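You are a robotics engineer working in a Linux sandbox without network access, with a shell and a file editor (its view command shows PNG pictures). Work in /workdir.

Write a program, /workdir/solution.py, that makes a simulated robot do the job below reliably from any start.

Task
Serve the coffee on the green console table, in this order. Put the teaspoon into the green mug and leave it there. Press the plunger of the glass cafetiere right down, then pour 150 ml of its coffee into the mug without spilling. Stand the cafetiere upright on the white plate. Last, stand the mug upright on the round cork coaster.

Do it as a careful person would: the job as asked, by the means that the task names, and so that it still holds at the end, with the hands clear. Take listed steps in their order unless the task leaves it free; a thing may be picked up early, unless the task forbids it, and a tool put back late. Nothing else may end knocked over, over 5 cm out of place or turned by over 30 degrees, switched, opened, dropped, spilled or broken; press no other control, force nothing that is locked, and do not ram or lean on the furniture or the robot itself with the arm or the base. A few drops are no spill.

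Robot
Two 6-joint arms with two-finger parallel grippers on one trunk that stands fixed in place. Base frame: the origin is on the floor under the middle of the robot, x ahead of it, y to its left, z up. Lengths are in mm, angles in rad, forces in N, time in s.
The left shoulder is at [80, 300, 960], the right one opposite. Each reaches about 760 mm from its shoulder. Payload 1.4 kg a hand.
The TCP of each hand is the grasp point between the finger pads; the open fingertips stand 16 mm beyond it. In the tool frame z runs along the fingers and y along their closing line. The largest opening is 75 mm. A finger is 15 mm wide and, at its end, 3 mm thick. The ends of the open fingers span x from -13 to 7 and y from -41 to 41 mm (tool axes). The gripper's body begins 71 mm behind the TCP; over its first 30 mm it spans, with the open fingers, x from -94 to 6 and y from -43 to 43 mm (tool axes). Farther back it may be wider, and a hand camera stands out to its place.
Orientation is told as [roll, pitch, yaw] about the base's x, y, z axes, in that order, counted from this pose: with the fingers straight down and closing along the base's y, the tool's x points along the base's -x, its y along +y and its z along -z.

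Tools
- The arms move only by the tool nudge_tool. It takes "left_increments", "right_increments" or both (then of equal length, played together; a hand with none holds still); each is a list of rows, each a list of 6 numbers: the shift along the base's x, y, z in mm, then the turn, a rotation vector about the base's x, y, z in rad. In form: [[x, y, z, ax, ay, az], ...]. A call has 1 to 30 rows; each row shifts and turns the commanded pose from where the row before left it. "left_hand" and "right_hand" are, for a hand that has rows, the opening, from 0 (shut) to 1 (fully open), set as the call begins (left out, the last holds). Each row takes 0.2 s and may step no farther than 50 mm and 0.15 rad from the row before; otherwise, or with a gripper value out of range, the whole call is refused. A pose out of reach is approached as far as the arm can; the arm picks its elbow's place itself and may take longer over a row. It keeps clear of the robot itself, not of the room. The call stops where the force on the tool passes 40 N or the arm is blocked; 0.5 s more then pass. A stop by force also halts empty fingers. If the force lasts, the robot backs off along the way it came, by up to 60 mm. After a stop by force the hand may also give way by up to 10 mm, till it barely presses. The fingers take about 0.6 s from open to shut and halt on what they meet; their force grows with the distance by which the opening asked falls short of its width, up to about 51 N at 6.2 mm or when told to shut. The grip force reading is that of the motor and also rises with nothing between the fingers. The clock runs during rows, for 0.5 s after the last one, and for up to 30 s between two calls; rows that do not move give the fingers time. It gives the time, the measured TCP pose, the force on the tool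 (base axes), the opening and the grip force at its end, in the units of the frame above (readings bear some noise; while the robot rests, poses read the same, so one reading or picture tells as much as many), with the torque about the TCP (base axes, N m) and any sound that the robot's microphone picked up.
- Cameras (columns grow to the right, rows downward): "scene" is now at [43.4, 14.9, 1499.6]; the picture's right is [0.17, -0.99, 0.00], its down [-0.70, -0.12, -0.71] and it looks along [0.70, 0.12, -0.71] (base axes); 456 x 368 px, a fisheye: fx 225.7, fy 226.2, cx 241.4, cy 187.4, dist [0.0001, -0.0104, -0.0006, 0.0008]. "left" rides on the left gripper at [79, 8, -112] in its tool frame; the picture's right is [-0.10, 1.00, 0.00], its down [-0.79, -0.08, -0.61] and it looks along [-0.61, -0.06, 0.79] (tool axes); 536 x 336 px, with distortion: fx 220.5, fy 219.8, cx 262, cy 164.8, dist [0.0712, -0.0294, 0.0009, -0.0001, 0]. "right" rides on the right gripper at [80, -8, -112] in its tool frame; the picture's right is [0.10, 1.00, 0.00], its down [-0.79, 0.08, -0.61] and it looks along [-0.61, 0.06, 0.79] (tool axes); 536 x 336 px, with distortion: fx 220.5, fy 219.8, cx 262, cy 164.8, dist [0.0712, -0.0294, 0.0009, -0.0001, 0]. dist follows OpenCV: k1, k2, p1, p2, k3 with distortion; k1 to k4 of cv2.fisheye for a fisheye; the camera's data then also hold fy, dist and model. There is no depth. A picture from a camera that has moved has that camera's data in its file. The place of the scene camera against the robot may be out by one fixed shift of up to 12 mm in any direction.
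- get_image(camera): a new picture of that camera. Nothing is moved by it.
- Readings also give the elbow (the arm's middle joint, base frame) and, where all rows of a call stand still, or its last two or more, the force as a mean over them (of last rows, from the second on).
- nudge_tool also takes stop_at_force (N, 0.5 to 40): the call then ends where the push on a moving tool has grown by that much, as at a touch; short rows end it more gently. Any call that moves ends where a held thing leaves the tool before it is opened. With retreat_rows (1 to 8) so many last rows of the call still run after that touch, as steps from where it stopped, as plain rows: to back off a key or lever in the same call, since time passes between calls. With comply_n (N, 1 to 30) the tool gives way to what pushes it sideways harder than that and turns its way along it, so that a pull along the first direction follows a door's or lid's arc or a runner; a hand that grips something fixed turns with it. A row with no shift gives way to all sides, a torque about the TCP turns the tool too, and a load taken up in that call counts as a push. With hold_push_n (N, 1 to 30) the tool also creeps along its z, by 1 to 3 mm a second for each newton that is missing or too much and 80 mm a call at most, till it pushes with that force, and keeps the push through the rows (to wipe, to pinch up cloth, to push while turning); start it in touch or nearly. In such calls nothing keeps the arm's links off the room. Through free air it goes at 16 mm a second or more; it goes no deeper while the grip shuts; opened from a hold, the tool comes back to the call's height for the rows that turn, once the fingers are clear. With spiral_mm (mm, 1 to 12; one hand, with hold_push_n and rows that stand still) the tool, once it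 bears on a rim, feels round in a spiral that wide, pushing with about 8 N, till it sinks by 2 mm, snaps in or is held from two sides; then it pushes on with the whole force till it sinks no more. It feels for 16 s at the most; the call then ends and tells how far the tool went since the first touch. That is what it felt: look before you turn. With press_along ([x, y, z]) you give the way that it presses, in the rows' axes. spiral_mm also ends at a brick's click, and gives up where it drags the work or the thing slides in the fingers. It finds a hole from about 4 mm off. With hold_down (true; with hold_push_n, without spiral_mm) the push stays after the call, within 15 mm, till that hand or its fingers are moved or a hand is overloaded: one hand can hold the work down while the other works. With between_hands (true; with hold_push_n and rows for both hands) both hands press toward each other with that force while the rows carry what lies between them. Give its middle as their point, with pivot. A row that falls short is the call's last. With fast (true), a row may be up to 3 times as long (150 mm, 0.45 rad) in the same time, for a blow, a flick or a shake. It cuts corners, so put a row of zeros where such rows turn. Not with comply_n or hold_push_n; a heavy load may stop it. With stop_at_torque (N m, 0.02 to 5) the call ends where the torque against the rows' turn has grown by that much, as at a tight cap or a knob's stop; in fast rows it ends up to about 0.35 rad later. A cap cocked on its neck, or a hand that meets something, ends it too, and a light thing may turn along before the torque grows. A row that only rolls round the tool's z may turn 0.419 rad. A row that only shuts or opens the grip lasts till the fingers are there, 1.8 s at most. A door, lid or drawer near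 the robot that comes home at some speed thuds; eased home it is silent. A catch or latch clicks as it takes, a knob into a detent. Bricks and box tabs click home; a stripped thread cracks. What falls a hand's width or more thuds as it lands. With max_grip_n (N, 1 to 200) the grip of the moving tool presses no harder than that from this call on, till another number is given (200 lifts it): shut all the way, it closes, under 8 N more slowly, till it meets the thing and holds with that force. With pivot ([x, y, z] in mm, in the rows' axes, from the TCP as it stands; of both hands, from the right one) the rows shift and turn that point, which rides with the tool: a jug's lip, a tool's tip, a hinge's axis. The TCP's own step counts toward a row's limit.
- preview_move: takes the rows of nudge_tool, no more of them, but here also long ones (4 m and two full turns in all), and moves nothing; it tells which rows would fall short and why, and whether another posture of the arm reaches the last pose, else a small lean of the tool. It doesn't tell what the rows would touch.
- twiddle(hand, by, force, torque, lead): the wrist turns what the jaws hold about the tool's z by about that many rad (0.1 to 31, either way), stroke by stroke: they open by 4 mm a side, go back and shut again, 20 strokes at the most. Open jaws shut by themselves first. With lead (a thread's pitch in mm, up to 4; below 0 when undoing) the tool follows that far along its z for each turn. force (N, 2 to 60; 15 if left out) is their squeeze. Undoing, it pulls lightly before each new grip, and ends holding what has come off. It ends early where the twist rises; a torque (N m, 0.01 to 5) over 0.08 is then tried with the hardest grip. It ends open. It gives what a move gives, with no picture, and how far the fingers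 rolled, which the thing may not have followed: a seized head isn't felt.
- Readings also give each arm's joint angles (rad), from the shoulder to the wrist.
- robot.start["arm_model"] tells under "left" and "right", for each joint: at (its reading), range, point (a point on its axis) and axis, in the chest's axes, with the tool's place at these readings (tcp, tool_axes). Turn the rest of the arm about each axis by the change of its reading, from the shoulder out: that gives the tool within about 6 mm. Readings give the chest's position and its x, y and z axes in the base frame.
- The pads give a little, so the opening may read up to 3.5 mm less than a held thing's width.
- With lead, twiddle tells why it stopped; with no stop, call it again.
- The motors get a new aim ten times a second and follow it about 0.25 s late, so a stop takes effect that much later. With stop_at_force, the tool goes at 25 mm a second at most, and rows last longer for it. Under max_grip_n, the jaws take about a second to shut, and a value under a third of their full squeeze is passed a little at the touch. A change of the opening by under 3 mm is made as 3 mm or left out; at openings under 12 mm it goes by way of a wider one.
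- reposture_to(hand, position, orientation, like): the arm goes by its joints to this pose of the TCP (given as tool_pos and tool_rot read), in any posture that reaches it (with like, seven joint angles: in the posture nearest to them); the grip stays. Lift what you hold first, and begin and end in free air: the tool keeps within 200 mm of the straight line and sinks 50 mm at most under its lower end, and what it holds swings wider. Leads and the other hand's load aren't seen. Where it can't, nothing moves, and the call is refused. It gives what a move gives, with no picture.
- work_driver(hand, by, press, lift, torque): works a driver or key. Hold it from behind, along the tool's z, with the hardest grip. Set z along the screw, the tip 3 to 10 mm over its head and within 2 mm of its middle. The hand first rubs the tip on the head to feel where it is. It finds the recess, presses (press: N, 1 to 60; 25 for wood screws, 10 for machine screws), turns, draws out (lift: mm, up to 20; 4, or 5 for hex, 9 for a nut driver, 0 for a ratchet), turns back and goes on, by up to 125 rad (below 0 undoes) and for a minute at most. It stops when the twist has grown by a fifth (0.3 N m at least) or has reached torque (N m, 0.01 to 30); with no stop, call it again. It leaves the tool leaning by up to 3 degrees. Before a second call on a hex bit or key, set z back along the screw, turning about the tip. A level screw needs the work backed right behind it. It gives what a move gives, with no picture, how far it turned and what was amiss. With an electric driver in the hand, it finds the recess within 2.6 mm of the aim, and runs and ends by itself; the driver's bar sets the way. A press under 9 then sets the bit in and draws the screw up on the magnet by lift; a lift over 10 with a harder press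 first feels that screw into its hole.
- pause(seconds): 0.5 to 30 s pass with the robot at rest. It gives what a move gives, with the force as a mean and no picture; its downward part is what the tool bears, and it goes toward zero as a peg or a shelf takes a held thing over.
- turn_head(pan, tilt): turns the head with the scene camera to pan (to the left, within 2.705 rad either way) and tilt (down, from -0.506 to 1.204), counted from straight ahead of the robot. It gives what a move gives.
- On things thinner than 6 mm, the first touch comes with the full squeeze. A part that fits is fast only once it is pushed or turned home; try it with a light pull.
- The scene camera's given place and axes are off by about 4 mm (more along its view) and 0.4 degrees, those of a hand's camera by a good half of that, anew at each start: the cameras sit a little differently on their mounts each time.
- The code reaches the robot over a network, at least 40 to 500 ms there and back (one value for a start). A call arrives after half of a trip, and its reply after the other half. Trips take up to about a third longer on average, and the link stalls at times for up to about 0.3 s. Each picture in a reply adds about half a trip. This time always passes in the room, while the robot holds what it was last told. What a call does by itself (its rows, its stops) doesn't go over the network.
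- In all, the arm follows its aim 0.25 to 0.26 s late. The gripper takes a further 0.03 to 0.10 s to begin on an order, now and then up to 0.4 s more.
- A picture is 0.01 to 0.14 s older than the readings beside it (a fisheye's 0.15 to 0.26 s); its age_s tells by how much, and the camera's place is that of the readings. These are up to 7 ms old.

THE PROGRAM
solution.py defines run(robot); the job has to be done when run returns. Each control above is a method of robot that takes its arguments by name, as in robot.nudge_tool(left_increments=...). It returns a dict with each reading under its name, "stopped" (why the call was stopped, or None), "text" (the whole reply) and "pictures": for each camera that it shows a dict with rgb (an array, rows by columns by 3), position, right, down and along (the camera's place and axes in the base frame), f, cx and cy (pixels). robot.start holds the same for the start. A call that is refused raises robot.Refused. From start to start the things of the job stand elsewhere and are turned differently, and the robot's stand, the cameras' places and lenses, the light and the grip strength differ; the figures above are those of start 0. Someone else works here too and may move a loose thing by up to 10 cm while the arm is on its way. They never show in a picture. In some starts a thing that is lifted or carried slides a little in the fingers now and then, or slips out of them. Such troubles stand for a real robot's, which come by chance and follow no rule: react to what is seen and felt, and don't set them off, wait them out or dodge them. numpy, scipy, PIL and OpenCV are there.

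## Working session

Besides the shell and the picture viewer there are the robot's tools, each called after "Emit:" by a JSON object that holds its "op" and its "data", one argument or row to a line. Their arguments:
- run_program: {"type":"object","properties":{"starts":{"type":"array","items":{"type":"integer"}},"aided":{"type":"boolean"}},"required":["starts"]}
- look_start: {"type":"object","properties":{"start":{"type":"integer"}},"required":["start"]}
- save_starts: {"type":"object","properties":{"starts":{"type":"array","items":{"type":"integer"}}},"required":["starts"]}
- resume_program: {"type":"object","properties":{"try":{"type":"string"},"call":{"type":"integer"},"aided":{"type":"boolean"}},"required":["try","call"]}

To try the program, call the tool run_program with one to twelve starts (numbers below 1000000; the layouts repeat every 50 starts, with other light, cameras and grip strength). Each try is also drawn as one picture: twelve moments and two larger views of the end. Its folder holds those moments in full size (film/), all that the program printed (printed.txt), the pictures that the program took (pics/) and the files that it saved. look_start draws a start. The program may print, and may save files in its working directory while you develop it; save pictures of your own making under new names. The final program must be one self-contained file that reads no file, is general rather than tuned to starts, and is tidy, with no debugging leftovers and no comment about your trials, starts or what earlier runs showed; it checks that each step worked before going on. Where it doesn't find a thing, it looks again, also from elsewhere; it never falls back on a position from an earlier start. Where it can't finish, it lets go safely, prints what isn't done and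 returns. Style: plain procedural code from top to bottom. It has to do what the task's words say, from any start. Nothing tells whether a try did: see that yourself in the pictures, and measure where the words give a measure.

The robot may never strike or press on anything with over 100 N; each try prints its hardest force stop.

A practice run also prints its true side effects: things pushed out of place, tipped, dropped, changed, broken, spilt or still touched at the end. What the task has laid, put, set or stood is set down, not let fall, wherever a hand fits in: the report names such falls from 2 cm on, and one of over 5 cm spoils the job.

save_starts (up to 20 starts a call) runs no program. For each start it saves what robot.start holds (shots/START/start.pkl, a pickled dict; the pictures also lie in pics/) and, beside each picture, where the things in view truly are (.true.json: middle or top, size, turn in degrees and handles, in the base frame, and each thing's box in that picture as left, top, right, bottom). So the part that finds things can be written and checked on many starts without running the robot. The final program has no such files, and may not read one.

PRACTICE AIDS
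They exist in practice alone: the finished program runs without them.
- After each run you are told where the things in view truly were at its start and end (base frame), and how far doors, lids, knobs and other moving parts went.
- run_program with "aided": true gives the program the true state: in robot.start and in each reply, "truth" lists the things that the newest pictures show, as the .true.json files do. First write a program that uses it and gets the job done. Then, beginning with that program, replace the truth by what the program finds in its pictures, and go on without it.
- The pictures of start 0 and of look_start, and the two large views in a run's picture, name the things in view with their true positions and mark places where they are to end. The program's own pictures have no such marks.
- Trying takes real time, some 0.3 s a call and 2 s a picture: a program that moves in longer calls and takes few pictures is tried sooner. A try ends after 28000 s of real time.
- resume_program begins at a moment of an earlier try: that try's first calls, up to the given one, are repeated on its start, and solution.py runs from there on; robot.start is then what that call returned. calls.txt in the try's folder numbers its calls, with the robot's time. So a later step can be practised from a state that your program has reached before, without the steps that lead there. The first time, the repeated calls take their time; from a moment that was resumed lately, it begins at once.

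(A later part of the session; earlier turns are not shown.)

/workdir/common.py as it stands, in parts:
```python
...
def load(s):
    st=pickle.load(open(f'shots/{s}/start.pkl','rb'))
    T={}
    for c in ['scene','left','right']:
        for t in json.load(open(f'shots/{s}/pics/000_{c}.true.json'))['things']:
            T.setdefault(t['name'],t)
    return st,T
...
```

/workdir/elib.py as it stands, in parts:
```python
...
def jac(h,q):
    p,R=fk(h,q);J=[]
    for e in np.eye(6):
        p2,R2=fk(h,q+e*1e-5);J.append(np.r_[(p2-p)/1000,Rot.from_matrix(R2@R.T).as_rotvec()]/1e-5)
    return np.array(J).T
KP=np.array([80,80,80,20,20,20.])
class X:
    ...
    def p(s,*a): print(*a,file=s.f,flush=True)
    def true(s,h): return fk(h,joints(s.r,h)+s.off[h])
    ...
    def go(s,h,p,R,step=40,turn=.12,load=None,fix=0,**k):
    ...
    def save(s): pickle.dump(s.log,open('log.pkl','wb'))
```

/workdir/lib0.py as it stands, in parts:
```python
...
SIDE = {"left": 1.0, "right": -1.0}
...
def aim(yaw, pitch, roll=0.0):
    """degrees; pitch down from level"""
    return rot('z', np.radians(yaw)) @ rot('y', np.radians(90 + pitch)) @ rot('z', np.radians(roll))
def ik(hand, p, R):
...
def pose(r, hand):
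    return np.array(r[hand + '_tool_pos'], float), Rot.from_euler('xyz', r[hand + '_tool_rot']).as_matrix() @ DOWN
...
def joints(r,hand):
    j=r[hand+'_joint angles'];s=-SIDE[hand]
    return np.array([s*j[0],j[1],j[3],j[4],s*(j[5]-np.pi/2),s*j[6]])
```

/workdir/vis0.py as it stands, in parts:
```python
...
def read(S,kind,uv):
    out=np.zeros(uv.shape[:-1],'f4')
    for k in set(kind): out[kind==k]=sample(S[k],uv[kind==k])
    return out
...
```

View /workdir/v/a.png

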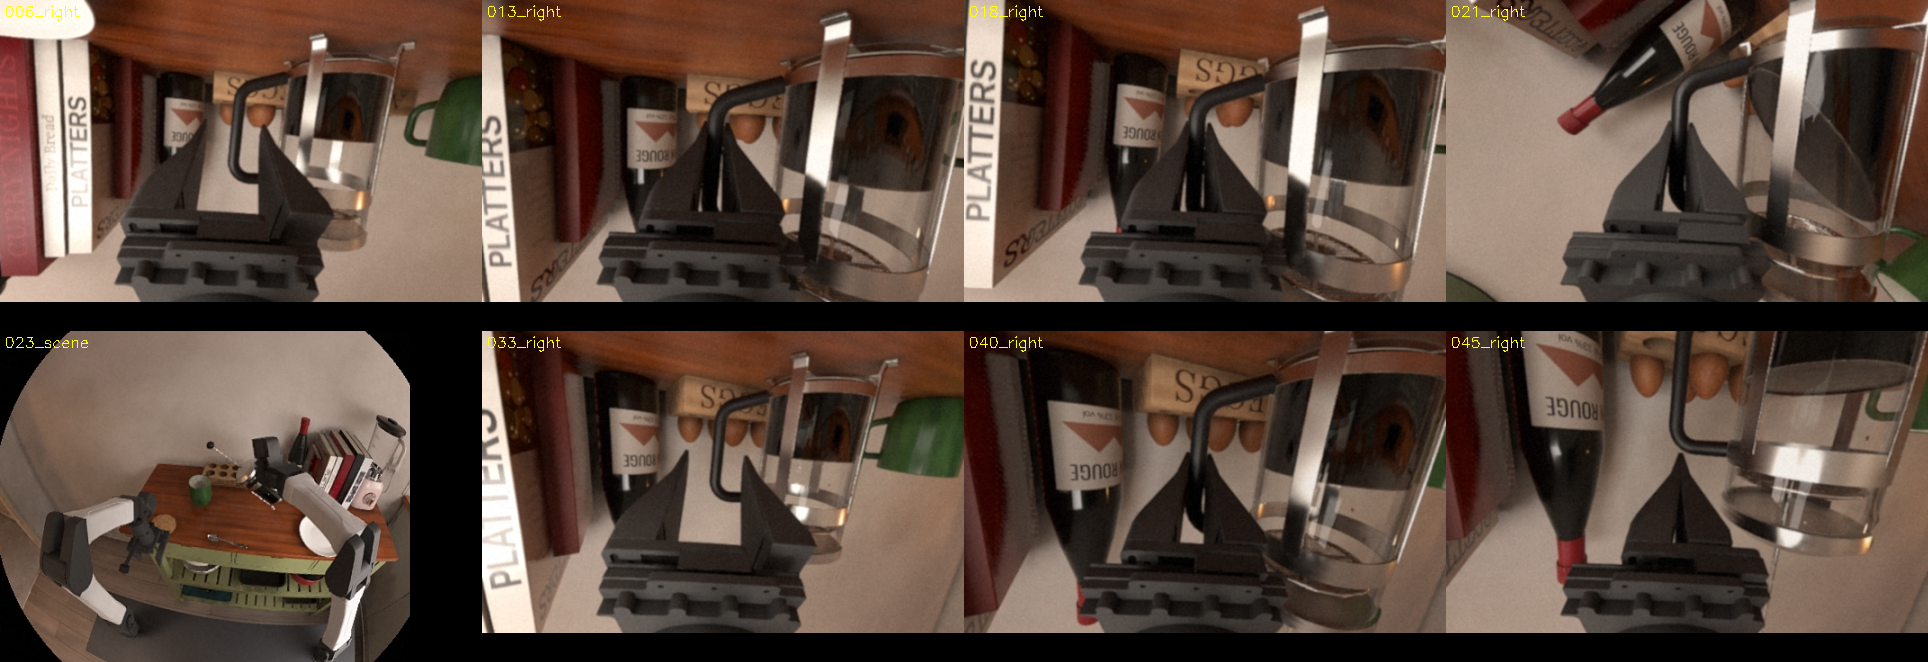

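```bash
cd /workdir; grep -o "stopped.*" runs/009_start0/log.txt | cut -c1-330 | head -4; cat > kp.py <<'E'
import pickle,sys
exec(open('lib0.py').read());exec(open('elib.py').read())
L=pickle.load(open(sys.argv[1],'rb'))
for h,qc,q,F,T,l,t in L[:int(sys.argv[2])]:
    tau=-jac(h,q).T@np.r_[F,T]
    print(t,'dq deg',np.degrees(qc-q).round(1),'tau',tau.round(2),'kp',(tau/(qc-q)).round(0))
E
python3 kp.py runs/009_start0/log.pkl 15 | tr -s ' '
```

```text
stopped in row 18 (right hand): the arm was blocked; the commanded pose is now the measured one F [-0.8, -1.2, -0.5] gap 12.8 
stopped in row 9 (right hand): the arm was blocked; the commanded pose is now the measured one F [-0.2, -0.8, -0.9] gap 12.8 
stopped in row 6 (right hand): the held thing left the tool; the commanded pose is now the measured one F [-4.4, -0.7, -1.6] gap 0.0 
stopped in row 7 (right hand): the force on the tool passed its limit at 40 N (the readings are from after the stop); the commanded pose is now the measured one F [4.6, 1.7, -0.2] gap 0.0 
1.2 dq deg [-0.2 -0.1 -1. 0.8 -0.5 -0.6] tau [-0.05 -0.84 -1.6 -0.52 0.05 -0.09] kp [ 14. 668. 95. -38. -6. 10.]
3.0 dq deg [-0.2 0.3 0.7 -0.7 -0.1 0. ] tau [ 0.34 0.94 1.22 0.44 -0.19 0.1 ] kp [-86. 189. 98. -34. 116. 141.]
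4.4 dq deg [ 0.2 0.7 -0.8 -0.4 0.6 0.2] tau [ 0.62 -0.57 -2.69 -1.73 -0.32 0.19] kp [147. -45. 205. 268. -32. 58.]
5.2 dq deg [ 0.2 0.6 -1. -0.2 0.5 0.4] tau [ 0.6 -0.35 -1.2 -0.79 -0.22 0.15] kp [175. -32. 70. 203. -27. 24.]
6.5 dq deg [-0.2 0.9 -1. -0.2 -0.2 -0.3] tau [ 0.21 -0.18 -1.54 -1.05 -0.23 0.04] kp [-53. -12. 88. 271. 78. -9.]
7.7 dq deg [-0.1 1.2 -1.3 0.5 -0.1 -0.1] tau [ 0.04 -0.52 -2.43 -1.49 -0.18 -0.01] kp [ -20. -26. 106. -182. 82. 3.]
8.5 dq deg [-0.2 1.1 -1.1 0.3 -0. -0.4] tau [ 0.22 0.05 -1.61 -1.07 -0.25 0. ] kp [ -63. 3. 86. -220. 499. -0.]
9.5 dq deg [-0.2 0.7 -0.4 -0.1 0.1 -0.8] tau [ 0.13 0.3 -0.97 -0.69 0.04 -0.21] kp [-37. 25. 144. 320. 24. 14.]
10.3 dq deg [-0.2 0.7 -0.4 -0.1 0.2 -0.8] tau [ 0.09 0.22 -0.92 -0.62 0.07 -0.23] kp [-26. 18. 137. 286. 19. 16.]
12.7 dq deg [-0.1 -2. -2. -4.6 0.1 0.7] tau [-0.08 -3.34 -3.26 -1.58 -0.01 0.27] kp [ 57. 94. 94. 20. -12. 22.]
14.5 dq deg [-0.1 -3.5 -3.8 -8.8 -1. 2.7] tau [ 0.57 -6.7 -6.96 -3.58 -0.43 0.61] kp [-384. 110. 104. 23. 26. 13.]
15.3 dq deg [ 0.1 -5. -3.8 -10.3 -1.4 3.7] tau [-0.04 -7.82 -7.24 -3.49 -0.19 0.65] kp [-37. 90. 109. 19. 8. 10.]
17.8 dq deg [ 0.2 -2.9 -3.9 -9.3 1. 2.8] tau [ 1.78 -7.48 -9.03 -5.32 -0.86 0.55] kp [621. 149. 134. 33. -50. 11.]
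20.2 dq deg [ 0.1 -2.6 -3.4 -8.9 2.3 0.9] tau [ 2.87 -5.62 -6.75 -3.86 -1.14 0.18] kp [1107. 126. 114. 25. -28. 11.]
25.2 dq deg [ -0.2 -5.4 -3. -14.6 -2.2 5.3] tau [ 0.32 -0.23 -0.45 -0.32 -0.02 0.16] kp [-113. 2. 9. 1. 0. 2.]
```

```bash
cd /workdir
sed -i 's/KP=np.array(\[80,80,80,20,20,20.\])/KP=np.array([80,80,80,10,10,10.])/' elib.py
cat > e1.py <<'E'
def run(robot):
    x=X(robot,0);go=x.go;h='right'
    go(h,x.des[h][0]+[-10,0,110],aim(0,75))
    def st(r,c,tag):
        m=pose(r,h);x.p(tag,r['time'],'lag',(c[0]-m[0]).round(0),np.degrees(Rot.from_matrix(c[1]@m[1].T).magnitude()).round(1),np.degrees(ik(h,*c)[0]-joints(r,h)).round(1),r[h+'_force'],(r['stopped'] or '')[:70])
    for pitch,mode in[(45,'calls'),(45,'one'),(45,'fast'),(60,'one')]:
        R=aim(45,pitch);P=np.array([470,-120,926.])
        go(h,P+100*Z,R,right_hand=0);go(h,P,R)
        c=list(x.cmd[h])
        if mode=='calls':
            for i in range(16):
                r=robot.nudge_tool(right_increments=[[0,0,-5,0,0,0]]*2);c[0]=c[0]-10*Z;st(r,c,'c%d'%i)
                if r['stopped']:break
        else:
            s=5 if mode=='one' else 15
            r=robot.nudge_tool(right_increments=[[0,0,-s,0,0,0]]*(150//s));st(r,c,mode+str(pitch))
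        x.r=r
        if r['stopped']: x.cmd[h]=pose(r,h);x.des[h]=x.true(h)
        else: x.cmd[h]=(c[0]-(0 if mode=='calls' else 150)*Z,c[1])
        go(h,P+100*Z,R)
    x.save()
E
cat lib0.py elib.py e1.py > solution.py
```

```text
(no output)
```

Emit:
{"op": "run_program", "data": {
  "starts": [0]
}}

```text
start 0: the program ran to its end; ended at 32 s after 23 calls; force stops 4, the hardest at 46 N; side effects: none; picture: runs/010_start0/film.png
truly, at the start (base frame, mm): teaspoon middle [416.0, 47.0, 919.0], turned 84.0 degrees; green mug middle [620.0, 174.0, 962.0], turned -12.0 degrees; cafetiere plunger middle [584.0, -28.0, 1115.0], slid to 0.2 (shut 0.0, open 118.0); cafetiere middle [586.0, -56.0, 996.0], turned -86.0 degrees; side plate middle [484.0, -310.0, 922.0], turned -84.0 degrees; coaster middle [450.0, 291.0, 915.0], turned -129.0 degrees; right console drawer middle [547.0, -457.0, 808.0], slid to 0.0 (shut 0.0, open 270.0); left console drawer middle [547.0, 176.0, 808.0], slid to 0.0 (shut 0.0, open 270.0); middle console drawer middle [547.0, -140.0, 808.0], slid to 0.0 (shut 0.0, open 270.0); blender dial middle [641.0, -568.0, 986.0], turned to 0.0 degrees (shut 0.0, open 90.0); colander middle [590.0, 195.0, 604.0], turned -145.0 degrees; mixing bowl middle [590.0, 195.0, 578.0], turned -180.0 degrees
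truly, at the end (base frame, mm): teaspoon middle [416.0, 47.0, 919.0], turned 84.0 degrees; green mug middle [620.0, 174.0, 962.0], turned -12.0 degrees; cafetiere plunger middle [584.0, -28.0, 1115.0], slid to 0.2 (shut 0.0, open 118.0); cafetiere middle [586.0, -56.0, 996.0], turned -86.0 degrees; side plate middle [484.0, -310.0, 922.0], turned -84.0 degrees; coaster middle [450.0, 291.0, 915.0], turned -129.0 degrees; cafetiere lid middle [584.0, -28.0, 1094.0], turned -86.0 degrees; middle console drawer middle [547.0, -140.0, 808.0], slid to 0.0 (shut 0.0, open 270.0); egg middle [735.0, -58.0, 968.0], turned 180.0 degrees; left console drawer middle [547.0, 176.0, 808.0], slid to 0.0 (shut 0.0, open 270.0); egg middle [735.0, -3.0, 968.0], turned 180.0 degrees; cream cookbook middle [738.0, -299.0, 1039.0], turned -180.0 degrees; egg middle [789.0, -113.0, 968.0], turned -180.0 degrees; recipe notebook middle [757.0, -272.0, 1014.0], turned -180.0 degrees; wine bottle middle [785.0, -205.0, 1072.0], turned -130.0 degrees; egg middle [789.0, -58.0, 968.0], turned -180.0 degrees
truly, parts that move: cafetiere plunger slides from 0 (shut) to 118 (open) mm: 0.2 at the start, 0.2 to 0.2 on the way, 0.2 at the end; right console drawer slides from 0 (shut) to 270 (open) mm: 0 at the start, 0 to 0 on the way, 0 at the end; left console drawer slides from 0 (shut) to 270 (open) mm: 0 at the start, 0 to 0 on the way, 0 at the end; middle console drawer slides from 0 (shut) to 270 (open) mm: 0 at the start, 0 to 0 on the way, 0 at the end; blender dial turns from 0 (shut) to 90 (open) degrees: 0 at the start, 0 to 0 on the way, 0 at the end
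```

```bash
cd /workdir; cat runs/010_start0/log.txt | cut -c1-165 | tr -s ' '
```

```text
r 1.2 [ 285. -376. 992.] err [-0. -0.3 -4.3] [-0.2 0.6 -0.3] F [-0.3, 1.7, -4.2] gap 75.0 
r 3.4 [ 466. -121. 1026.] err [-3.8 -1.4 -0.1] [-0.1 0.6 -0.6] F [-6.3, -3.4, -3.0] gap 0.0 
r 4.6 [ 471. -120. 933.] err [1.4 0.3 7.2] [ 0.3 -0.4 -0.6] F [1.2, 0.4, 3.1] gap 0.0 
c0 5.6 lag [ -1. -0. -12.] 0.9 [-0. 1.2 1.1 -1.5 0. -0.6] [0.3, -1.1, 6.8] 
c1 6.5 lag [ -1. -0. -21.] 1.4 [ 0.2 2.3 1.5 -2.4 0.5 -0.6] [-2.6, -2.7, 11.1] 
c2 7.5 lag [ -1. -0. -31.] 2.1 [ 0.3 3.6 1.8 -3.3 0.8 -0.7] [-6.5, -4.0, 15.5] 
c3 8.5 lag [ -1. -0. -40.] 3.0 [ 0.6 4.9 2.2 -4.3 1.4 -0.7] [-9.9, -6.8, 18.9] 
c4 9.5 lag [ -1. 0. -47.] 3.4 [ 0.8 5.8 2.3 -5.1 1.9 -0.8] [-13.0, -9.3, 23.0] 
c5 10.5 lag [ -2. -0. -55.] 4.3 [ 1. 6.9 2.4 -5.4 2.5 -1.1] [-17.5, -10.2, 24.8] 
c6 11.6 lag [ -3. -1. -71.] 5.9 [ 1.4 9. 3. -6.8 3.4 -1.5] [-0.3, -0.8, 1.1] stopped in row 2 (right hand): the force on the tool passed its limit 
r 12.8 [ 470. -120. 1010.] err [ 0.1 -0.3 -15.7] [-0.8 1.1 -0.4] F [1.7, 0.3, -3.2] gap 0.0 
r 13.6 [ 470. -120. 1010.] err [ 0.1 -0.3 -15.7] [-0.8 1.1 -0.4] F [1.1, 0.2, -1.9] gap 0.0 
r 14.8 [ 473. -120. 929.] err [ 3. -0.3 2.7] [-0.4 -0.4 -0.2] F [-0.2, -0.3, 3.5] gap 0.0 
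one45 18.1 lag [-1. 0. -2.] 4.5 [ 1.3 1.5 -3.9 6. 3.2 -1. ] [-2.5, -2.8, 2.1] stopped in row 14 (right hand): the force on the tool passed its limit
r 19.3 [ 472. -119. 1009.] err [ 2.2 0.6 -16.8] [-0.9 0.7 -0.4] F [-1.8, -1.0, -3.7] gap 0.0 
r 20.1 [ 472. -119. 1010.] err [ 2.2 0.6 -16.3] [-0.9 0.7 -0.4] F [-0.2, -0.2, -1.6] gap 0.0 
r 21.2 [ 475. -119. 929.] err [5.1 1.3 2.9] [-0.2 -1.3 -0.5] F [3.1, -0.8, 2.0] gap 0.0 
fast45 22.9 lag [-6. -1. -1.] 5.7 [ 1.3 1.2 -4.6 8.5 3. -0.9] [-0.9, -0.9, 0.8] stopped in row 6 (right hand): the force on the tool passed its limit 
r 24.1 [ 471. -120. 1012.] err [ 0.5 0.3 -13.7] [-0.9 0.9 -0.3] F [-1.4, -1.0, -3.5] gap 0.0 
r 25.4 [ 470. -121. 1020.] err [-0.1 -0.6 -5.8] [-0.4 -0. -0.3] F [-6.5, -3.0, -4.0] gap 0.0 
r 26.6 [ 470. -120. 930.] err [ 0.1 -0.1 3.6] [-0.4 -0. -0.3] F [3.8, 0.9, 8.0] gap 0.0 
one60 30.6 lag [ 5. 1. -4.] 3.1 [ 0.4 3.7 -5.2 4.6 1. -0.4] [0.5, -0.1, 3.7] stopped in row 17 (right hand): the force on the tool passed its limit
r 31.8 [ 472. -119. 1020.] err [ 2.3 0.8 -6.2] [ 0.5 -0.7 -0. ] F [-5.0, -2.5, -3.8] gap 0.0 
```

```bash
cd /workdir; ls; cat lib0.py
```

```text
common.py
cs.py
e1.py
elib.py
err1.py
err2.py
kin0.py
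kp.py
lib0.py
mont.py
pics
runs
shots
solution.py
start0
tab.py
v
vis0.py
import numpy as np
import cv2
from scipy.spatial.transform import Rotation as Rot
np.set_printoptions(precision=3, suppress=True, linewidth=170)
DOWN = np.diag([-1.0, 1.0, -1.0])
SIDE = {"left": 1.0, "right": -1.0}
def rot(axis, a):
    return Rot.from_euler(axis, a).as_matrix()
def aim(yaw, pitch, roll=0.0):
    """degrees; pitch down from level"""
    return rot('z', np.radians(yaw)) @ rot('y', np.radians(90 + pitch)) @ rot('z', np.radians(roll))
def ik(hand, p, R):
    W = p - R @ np.array([44.0, 0, 166.3]) - np.array([60.0, 300 * SIDE[hand], 960.0])
    a1 = np.arctan2(W[1], W[0])
    Q = rot('z', -a1) @ R
    phi = np.arctan2(Q[0, 2], Q[2, 2]) % (2 * np.pi)
    a5 = -np.arcsin(np.clip(Q[1, 2], -1, 1))
    a6 = np.arctan2(Q[1, 0], Q[1, 1])
    r = np.hypot(W[0], W[1]) - 20 - 74 * np.sin(phi)
    h = W[2] - 74 * np.cos(phi)
    d = np.hypot(r, h)
    c = (d * d - 264 ** 2 - 252.3 ** 2) / (2 * 264 * 252.3)
    e = np.arccos(np.clip(c, -1, 1))
    q2 = np.arctan2(r, h) - np.arctan2(252.3 * np.sin(e), 264 + 252.3 * np.cos(e))
    q3 = e + 0.2401
    return np.array([a1, q2, q3, phi - q2 - q3, a5, a6]), d
def pose(r, hand):
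    return np.array(r[hand + '_tool_pos'], float), Rot.from_euler('xyz', r[hand + '_tool_rot']).as_matrix() @ DOWN
def rows_between(p0, R0, p1, R1, step=45.0, turn=0.14):
    w = Rot.from_matrix(R1 @ R0.T).as_rotvec()
    n = int(max(1, np.ceil(np.linalg.norm(p1 - p0) / step), np.ceil(np.linalg.norm(w) / turn)))
    return [list(map(float, np.r_[(p1 - p0) / n, w / n]))] * n
def fk(hand,q):
    a1,q2,q3,q4,a5,a6=q
    phi=q2+q3+q4
    r=20+264*np.sin(q2)+252.3*np.sin(q2+q3-0.2401)+74*np.sin(phi)
    h=264*np.cos(q2)+252.3*np.cos(q2+q3-0.2401)+74*np.cos(phi)
    R=rot('z',a1)@rot('y',phi)@rot('x',a5)@rot('z',a6)
    return np.array([60+r*np.cos(a1),300*SIDE[hand]+r*np.sin(a1),960+h])+R@np.array([44.0,0,166.3]),R
def joints(r,hand):
    j=r[hand+'_joint angles'];s=-SIDE[hand]
    return np.array([s*j[0],j[1],j[3],j[4],s*(j[5]-np.pi/2),s*j[6]])
```

```bash
cd /workdir; cat elib.py; cat e1.py; cat vis0.py
```

```text
import pickle
Z=np.array([0,0,1.])
def hv(a): return np.array([np.cos(np.radians(a)),np.sin(np.radians(a)),0])
OFF={0:([-.6,-1.5,1.1,-2.5,.4,1.1],[-.6,-.1,-.4,0,-.8,4.4]),11:([-.2,1,-.9,2.2,-1.2,2.3],[.9,-1.7,1.6,-2.2,1.3,-1.1]),22:([.8,.7,-.5,1.7,1.5,-.5],[.4,-2.2,1.8,-3.2,-.2,2.6])}
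def jac(h,q):
    p,R=fk(h,q);J=[]
    for e in np.eye(6):
        p2,R2=fk(h,q+e*1e-5);J.append(np.r_[(p2-p)/1000,Rot.from_matrix(R2@R.T).as_rotvec()]/1e-5)
    return np.array(J).T
KP=np.array([80,80,80,10,10,10.])
class X:
    def __init__(s,robot,start):
        s.robot=robot;s.r=robot.start;s.T={};s.upd(s.r);s.f=open('log.txt','w');s.log=[]
        s.off=dict(zip(SIDE,np.radians(OFF[start])))
        s.cmd={h:pose(s.r,h) for h in SIDE};s.des={h:s.true(h) for h in SIDE};s.lead={h:np.zeros(6) for h in SIDE};s.load={h:(0,np.zeros(3)) for h in SIDE}
    def p(s,*a): print(*a,file=s.f,flush=True)
    def true(s,h): return fk(h,joints(s.r,h)+s.off[h])
    def upd(s,r):
        for t in r.get('truth',[]):
            if t['centre'][2]>900:s.T[t['name']]=t
    def go(s,h,p,R,step=40,turn=.12,load=None,fix=0,**k):
        p=np.array(p,float);p0,R0=s.des[h];w=Rot.from_matrix(R@R0.T).as_rotvec()
        l0=s.load[h];l1=load or l0;s.load[h]=l1
        n=int(max(1 if load is None else 8,np.ceil(np.linalg.norm(p-p0)/step),np.ceil(np.linalg.norm(w)/turn)));rows=[]
        for i in range(1,n+1):
            t=i/n;Ri=Rot.from_rotvec(w*t).as_matrix()@R0
            q=ik(h,p0+(p-p0)*t,Ri)[0];J=jac(h,q);tau=0
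            for a,(W,c) in((1-t,l0),(t,l1)): tau=tau+a*J.T@np.r_[W*Z,np.cross(Ri@c/1000,W*Z)]
            qc=q-s.off[h]+s.lead[h]+tau/KP
            if qc[2]<.35 or abs(qc[3])>1.52 or abs(qc[4])>1.52 or abs(qc[5])>2.04: s.p('BAD',qc)
            c=fk(h,qc);rows+=rows_between(*s.cmd[h],*c,49,.149);s.cmd[h]=c
        for i in range(0,len(rows),30):
            r=s.robot.nudge_tool(**{h+'_increments':rows[i:i+30]},**k)
            if r['stopped']: break
        s.des[h]=(p,R);s.r=r;s.upd(r);m=s.true(h);e=q-s.off[h]-joints(r,h)
        s.log.append((h,qc,joints(r,h),r[h+'_force'],r[h+'_torque'],l1,r['time']))
        s.p(h[0],r['time'],m[0].round(0),'err',(m[0]-p).round(1),np.degrees(Rot.from_matrix(m[1]@R.T).as_rotvec()).round(1),r['stopped'] or '','F',r[h+'_force'],'gap',r[h+'_finger_gap'],r.get('sound',''))
        if fix: s.lead[h]=s.lead[h]+e;return s.go(h,p,R,fix=fix-1)
        return r
    def caf(s,h):
        c=s.T['cafetiere'];K=np.array(s.T['cafetiere plunger']['handles'][0]);Pc=np.array(s.T['cafetiere plunger']['centre']);H=np.array(c['handles'][0]);C=np.array(c['centre'])
        z=K-C-28/94*0;xx=H-C
        for i in range(3):
            z=z/np.linalg.norm(z);xx=H-C;xx=xx-z*(xx@z);xx/=np.linalg.norm(xx);z=K-(C-28*xx)
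        z/=np.linalg.norm(z);O=C-28*xx-84*z;Rc=np.array([xx,np.cross(z,xx),z]).T
        p,R=s.true(h);return O,Rc,Rc.T@(p-O),Rc.T@R
    def report(s,h,ref=None):
        O,Rc,g,G=s.caf(h);s.p('     caf',O.round(0),'tilt',s.T['cafetiere']['tilt'],'tcp in caf',g.round(0),'' if ref is None else np.degrees(Rot.from_matrix(ref@G.T).as_rotvec()).round(1));return G
    def look(s,c):
        r=s.robot.get_image(camera=c);s.upd(r);return r
    def save(s): pickle.dump(s.log,open('log.pkl','wb'))
def run(robot):
    x=X(robot,0);go=x.go;h='right'
    go(h,x.des[h][0]+[-10,0,110],aim(0,75))
    def st(r,c,tag):
        m=pose(r,h);x.p(tag,r['time'],'lag',(c[0]-m[0]).round(0),np.degrees(Rot.from_matrix(c[1]@m[1].T).magnitude()).round(1),np.degrees(ik(h,*c)[0]-joints(r,h)).round(1),r[h+'_force'],(r['stopped'] or '')[:70])
    for pitch,mode in[(45,'calls'),(45,'one'),(45,'fast'),(60,'one')]:
        R=aim(45,pitch);P=np.array([470,-120,926.])
        go(h,P+100*Z,R,right_hand=0);go(h,P,R)
        c=list(x.cmd[h])
        if mode=='calls':
            for i in range(16):
                r=robot.nudge_tool(right_increments=[[0,0,-5,0,0,0]]*2);c[0]=c[0]-10*Z;st(r,c,'c%d'%i)
                if r['stopped']:break
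        else:
            s=5 if mode=='one' else 15
            r=robot.nudge_tool(right_increments=[[0,0,-s,0,0,0]]*(150//s));st(r,c,mode+str(pitch))
        x.r=r
        if r['stopped']: x.cmd[h]=pose(r,h);x.des[h]=x.true(h)
        else: x.cmd[h]=(c[0]-(0 if mode=='calls' else 150)*Z,c[1])
        go(h,P+100*Z,R)
    x.save()
import numpy as np, cv2
from scipy.spatial.transform import Rotation as Rot
UP=np.array([0,0,1.])
def unit(v): return v/(np.linalg.norm(v,axis=-1,keepdims=True)+1e-9)
def ramp(x,a,b): return np.clip((x-a)/(b-a),0,1)
def ring(a): return np.stack([np.cos(a),np.sin(a),0*a],-1)
def project(cam,P):
    x,y,z=np.moveaxis((P-cam['position'])@np.array([cam['right'],cam['down'],cam['along']]).T,-1,0)
    k=cam['dist']
    if cam['model']=='fisheye':
        r=np.hypot(x,y)+1e-9;th=np.arctan2(r,z);t2=th*th
        s=th*(1+t2*(k[0]+t2*(k[1]+t2*(k[2]+t2*k[3]))))/r
        u,v=x*s,y*s
    else:
        z=np.maximum(z,1.0);x=x/z;y=y/z;r2=np.minimum(x*x+y*y,2.4)
        s=1+r2*(k[0]+r2*(k[1]+r2*k[4]))
        u=x*s+2*k[2]*x*y*(r2<2.4)+k[3]*3*r2*0;v=y*s+k[2]*(r2+2*np.minimum(y*y,2.4))
    return np.stack([cam['cx']+cam['f']*u,cam['cy']+cam['fy']*v],-1)
def sample(im,uv,border=np.nan):
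    sh=uv.shape[:-1];m=np.clip(uv.reshape(-1,uv.shape[-2],2),-9,2000).astype('f4')
    return cv2.remap(im,m,None,cv2.INTER_LINEAR,borderMode=cv2.BORDER_CONSTANT,borderValue=border).reshape(sh+im.shape[2:])
def hand_mask(cam,p,R,gap):
    m=np.zeros(cam['rgb'].shape[:2],'u1');g=gap/2
    parts=[[(x,y,z) for x in(8,-94) for y in(-50,50) for z in(-66,-100)]]
    for s in(-1,1):
        parts.append([(7,s*g,16),(7,s*(g+4),16),(-6,s*g,16),(-6,s*(g+4),16),(8,s*g,-70),(8,s*(g+20),-38),(8,s*(g+34),-60),(-90,s*g,-52),(-90,s*(g+30),-60),(-40,s*(g+34),-75)])
        parts.append([(8,s*(g+34),-60),(8,s*(g+34),-72),(-20,s*(g+34),-72),(8,s*(g-42),-60),(8,s*(g-42),-72)])
    for q in parts:
        cv2.fillConvexPoly(m,cv2.convexHull(project(cam,p+np.array(q,float)@R.T).astype('i4')),1)
    return cv2.dilate(m,np.ones((11,11),'u1'))>0
def shades(cam,mask=None):
    im=cv2.GaussianBlur(cam['rgb'].astype('f4'),(0,0),.7)
    R,G,B=im[...,0],im[...,1],im[...,2]
    rg=(R-G)/(R+G+10);gb=(G-B)/(G+B+10)
    wood=(rg>.22)&(rg<.4)&(gb>.12)
    ref=np.percentile(R[wood],60) if wood.sum()>500 else 100.
    S=dict(green=ramp(gb-rg,.06,.32),wood=ramp(rg,.06,.26),white=ramp(B/ref,.4,1.7),
           dark=ramp(R/ref,1.0,.4)*ramp(rg,.26,.1),cork=ramp(G/ref,.6,1.05)*ramp(gb,.06,.14),black=ramp(R/ref,1.3,.3))
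    S['steel']=1-S['wood']
    if mask is not None:
        for v in S.values(): v[mask]=np.nan
    return S
def tube(C,r,eye,shade):
    T=unit(np.gradient(C,axis=0));V=eye-C;W=V-T*np.sum(V*T,1,keepdims=True)
    r=np.reshape(r,(-1,1));s=np.clip(r/np.linalg.norm(W,axis=1,keepdims=True),0,.95)
    out=[]
    for side in(-1,1):
        D=side*unit(np.cross(T,V))*np.sqrt(1-s*s)+unit(W)*s
        P=C+r*D
        out.append((P,unit(np.gradient(P,axis=0)),D,shade))
    return out
def arc(r,z,a0,a1,n,shade,D=None):
    a=np.linspace(a0,a1,n);E=ring(a)
    return [(r*E+z*UP,ring(a+np.pi/2),E if D is None else D+0*E,shade)]
def ball(C,r,eye,shade):
    V=unit(eye-C);A=unit(np.cross(V,[.1,.2,1.]));E=ring(np.linspace(0,2*np.pi,16,endpoint=False))@np.array([A,np.cross(V,A),V])
    return [(C+r*E,np.cross(V,E),E,shade)]
def curve(pts,n):
    pts=np.array(pts,float);d=np.r_[0,np.cumsum(np.linalg.norm(np.diff(pts,axis=0),axis=1))];t=np.linspace(0,d[-1],n)
    return np.stack([np.interp(t,d,c) for c in pts.T],1)
def flat(pts,n):
    c=curve(pts,n);return np.stack([c[:,0],0*c[:,0],c[:,1]],1)
MUG=[(33,3),(38,15),(41,35),(42.5,60),(43,98)]
MUGH=[(46,86),(60,89),(73,84),(79,70),(77,52),(66,35),(46,25)]
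CAFH=[(52,140),(78,142),(90,138),(97,126),(97,52),(93,44),(52,32)]
def mug(eye):
    a=np.arctan2(eye[1],eye[0]);pr=curve(MUG,12)
    return tube(pr[:,1:]*UP,pr[:,0],eye,'green')+arc(41,100,a-1.2,a+1.2,14,'green',UP)+arc(33,1,a-1,a+1,8,'green',-UP)
def cafetiere(eye):
    return tube(flat(CAFH,24),5.5,eye,'dark')+ball(UP*327,12,eye,'black')
def plate(eye): return arc(99,19,0,6.2,40,'white')
def coaster(eye): return arc(50,3,0,6.2,24,'cork')
def place(parts,p,R): return [(p+P@R.T,T@R.T,D@R.T,s) for P,T,D,s in parts]
def image_edges(cam,parts):
    P,T,D=[np.concatenate([q[i] for q in parts]) for i in range(3)]
    uv=project(cam,P);t=unit(project(cam,P+T*.2)-uv);n=t[:,::-1]*[1,-1]
    n=n*np.sign(np.sum((project(cam,P+D*.2)-uv)*n,1))[:,None]
    return P,uv,n,np.concatenate([[q[3]]*len(q[0]) for q in parts])
def read(S,kind,uv):
    out=np.zeros(uv.shape[:-1],'f4')
    for k in set(kind): out[kind==k]=sample(S[k],uv[kind==k])
    return out
def turned(cam,x):
    Q=Rot.from_rotvec(x[3:6]).as_matrix()
    return dict(cam,position=cam['position']+x[:3],**{k:Q@cam[k] for k in('right','down','along')})
def find_edges(S,kind,uv,n,reach):
    s=np.arange(-reach-2,reach+2.01,.5)
    v=read(S,kind,uv[:,None]+s[:,None]*n[:,None])
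    g=np.nan_to_num(v[:,:-6]-v[:,6:]);s=s[3:-3]
    j=np.argmax((g*(1-.3*(s/(reach+1))**2))[:,1:-1],1)+1;i=np.arange(len(j))
    a,b,c=g[i,j-1],g[i,j],g[i,j+1]
    return s[j]+.25*np.clip((c-a)/np.maximum(2*b-a-c,1e-3),-1,1),np.clip(b,0,1)
def fit_camera(cam,S,parts_of,sig=(10,10,10,.06,.06,.06)):
    x=np.zeros(6);sig=np.array(sig)
    P,uv,n,kind=image_edges(cam,parts_of(cam['position']))
    Sb={k:cv2.GaussianBlur(S[k],(0,0),1.2) for k in set(kind)}
    g=np.radians(np.arange(-7.2,7.3,.6));best=(-1e9,0)
    A=np.array([cam['right'],cam['down'],cam['along']])
    W=np.array([(a,b,c) for a in g for b in g for c in np.radians([-4,-2,0,2,4])])@A
    Q=Rot.from_rotvec(W).as_matrix()
    U=project(cam,cam['position']+np.einsum('ni,kij->nkj',P-cam['position'],Q))
    sc=np.nan_to_num(read(Sb,kind,U-3*n[:,None])-read(Sb,kind,U+3*n[:,None])).sum(0)
    x[3:]=W[np.argmax(sc)]
    for reach in(10,10,7,5,4,3,2,2):
        c=turned(cam,x);P,uv,n,kind=image_edges(c,parts_of(c['position']))
        d,w=find_edges(S,kind,uv,n,reach)
        J=np.stack([np.sum((project(turned(cam,x+e*sig*.01),P)-uv)*n,1)*100 for e in np.eye(6)],1)
        y=np.zeros(6)
        for it in range(5):
            ww=w**2/(1+((d-J@y)/(.3*reach))**2)**2
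            y=np.linalg.solve(J.T@(J*ww[:,None])+np.eye(6),J.T@(ww*d)-x/sig)
        x=x+y*sig
    return x,np.linalg.inv(J.T@(J*ww[:,None])+np.eye(6))*np.outer(sig,sig),(uv,n,d,w)
```

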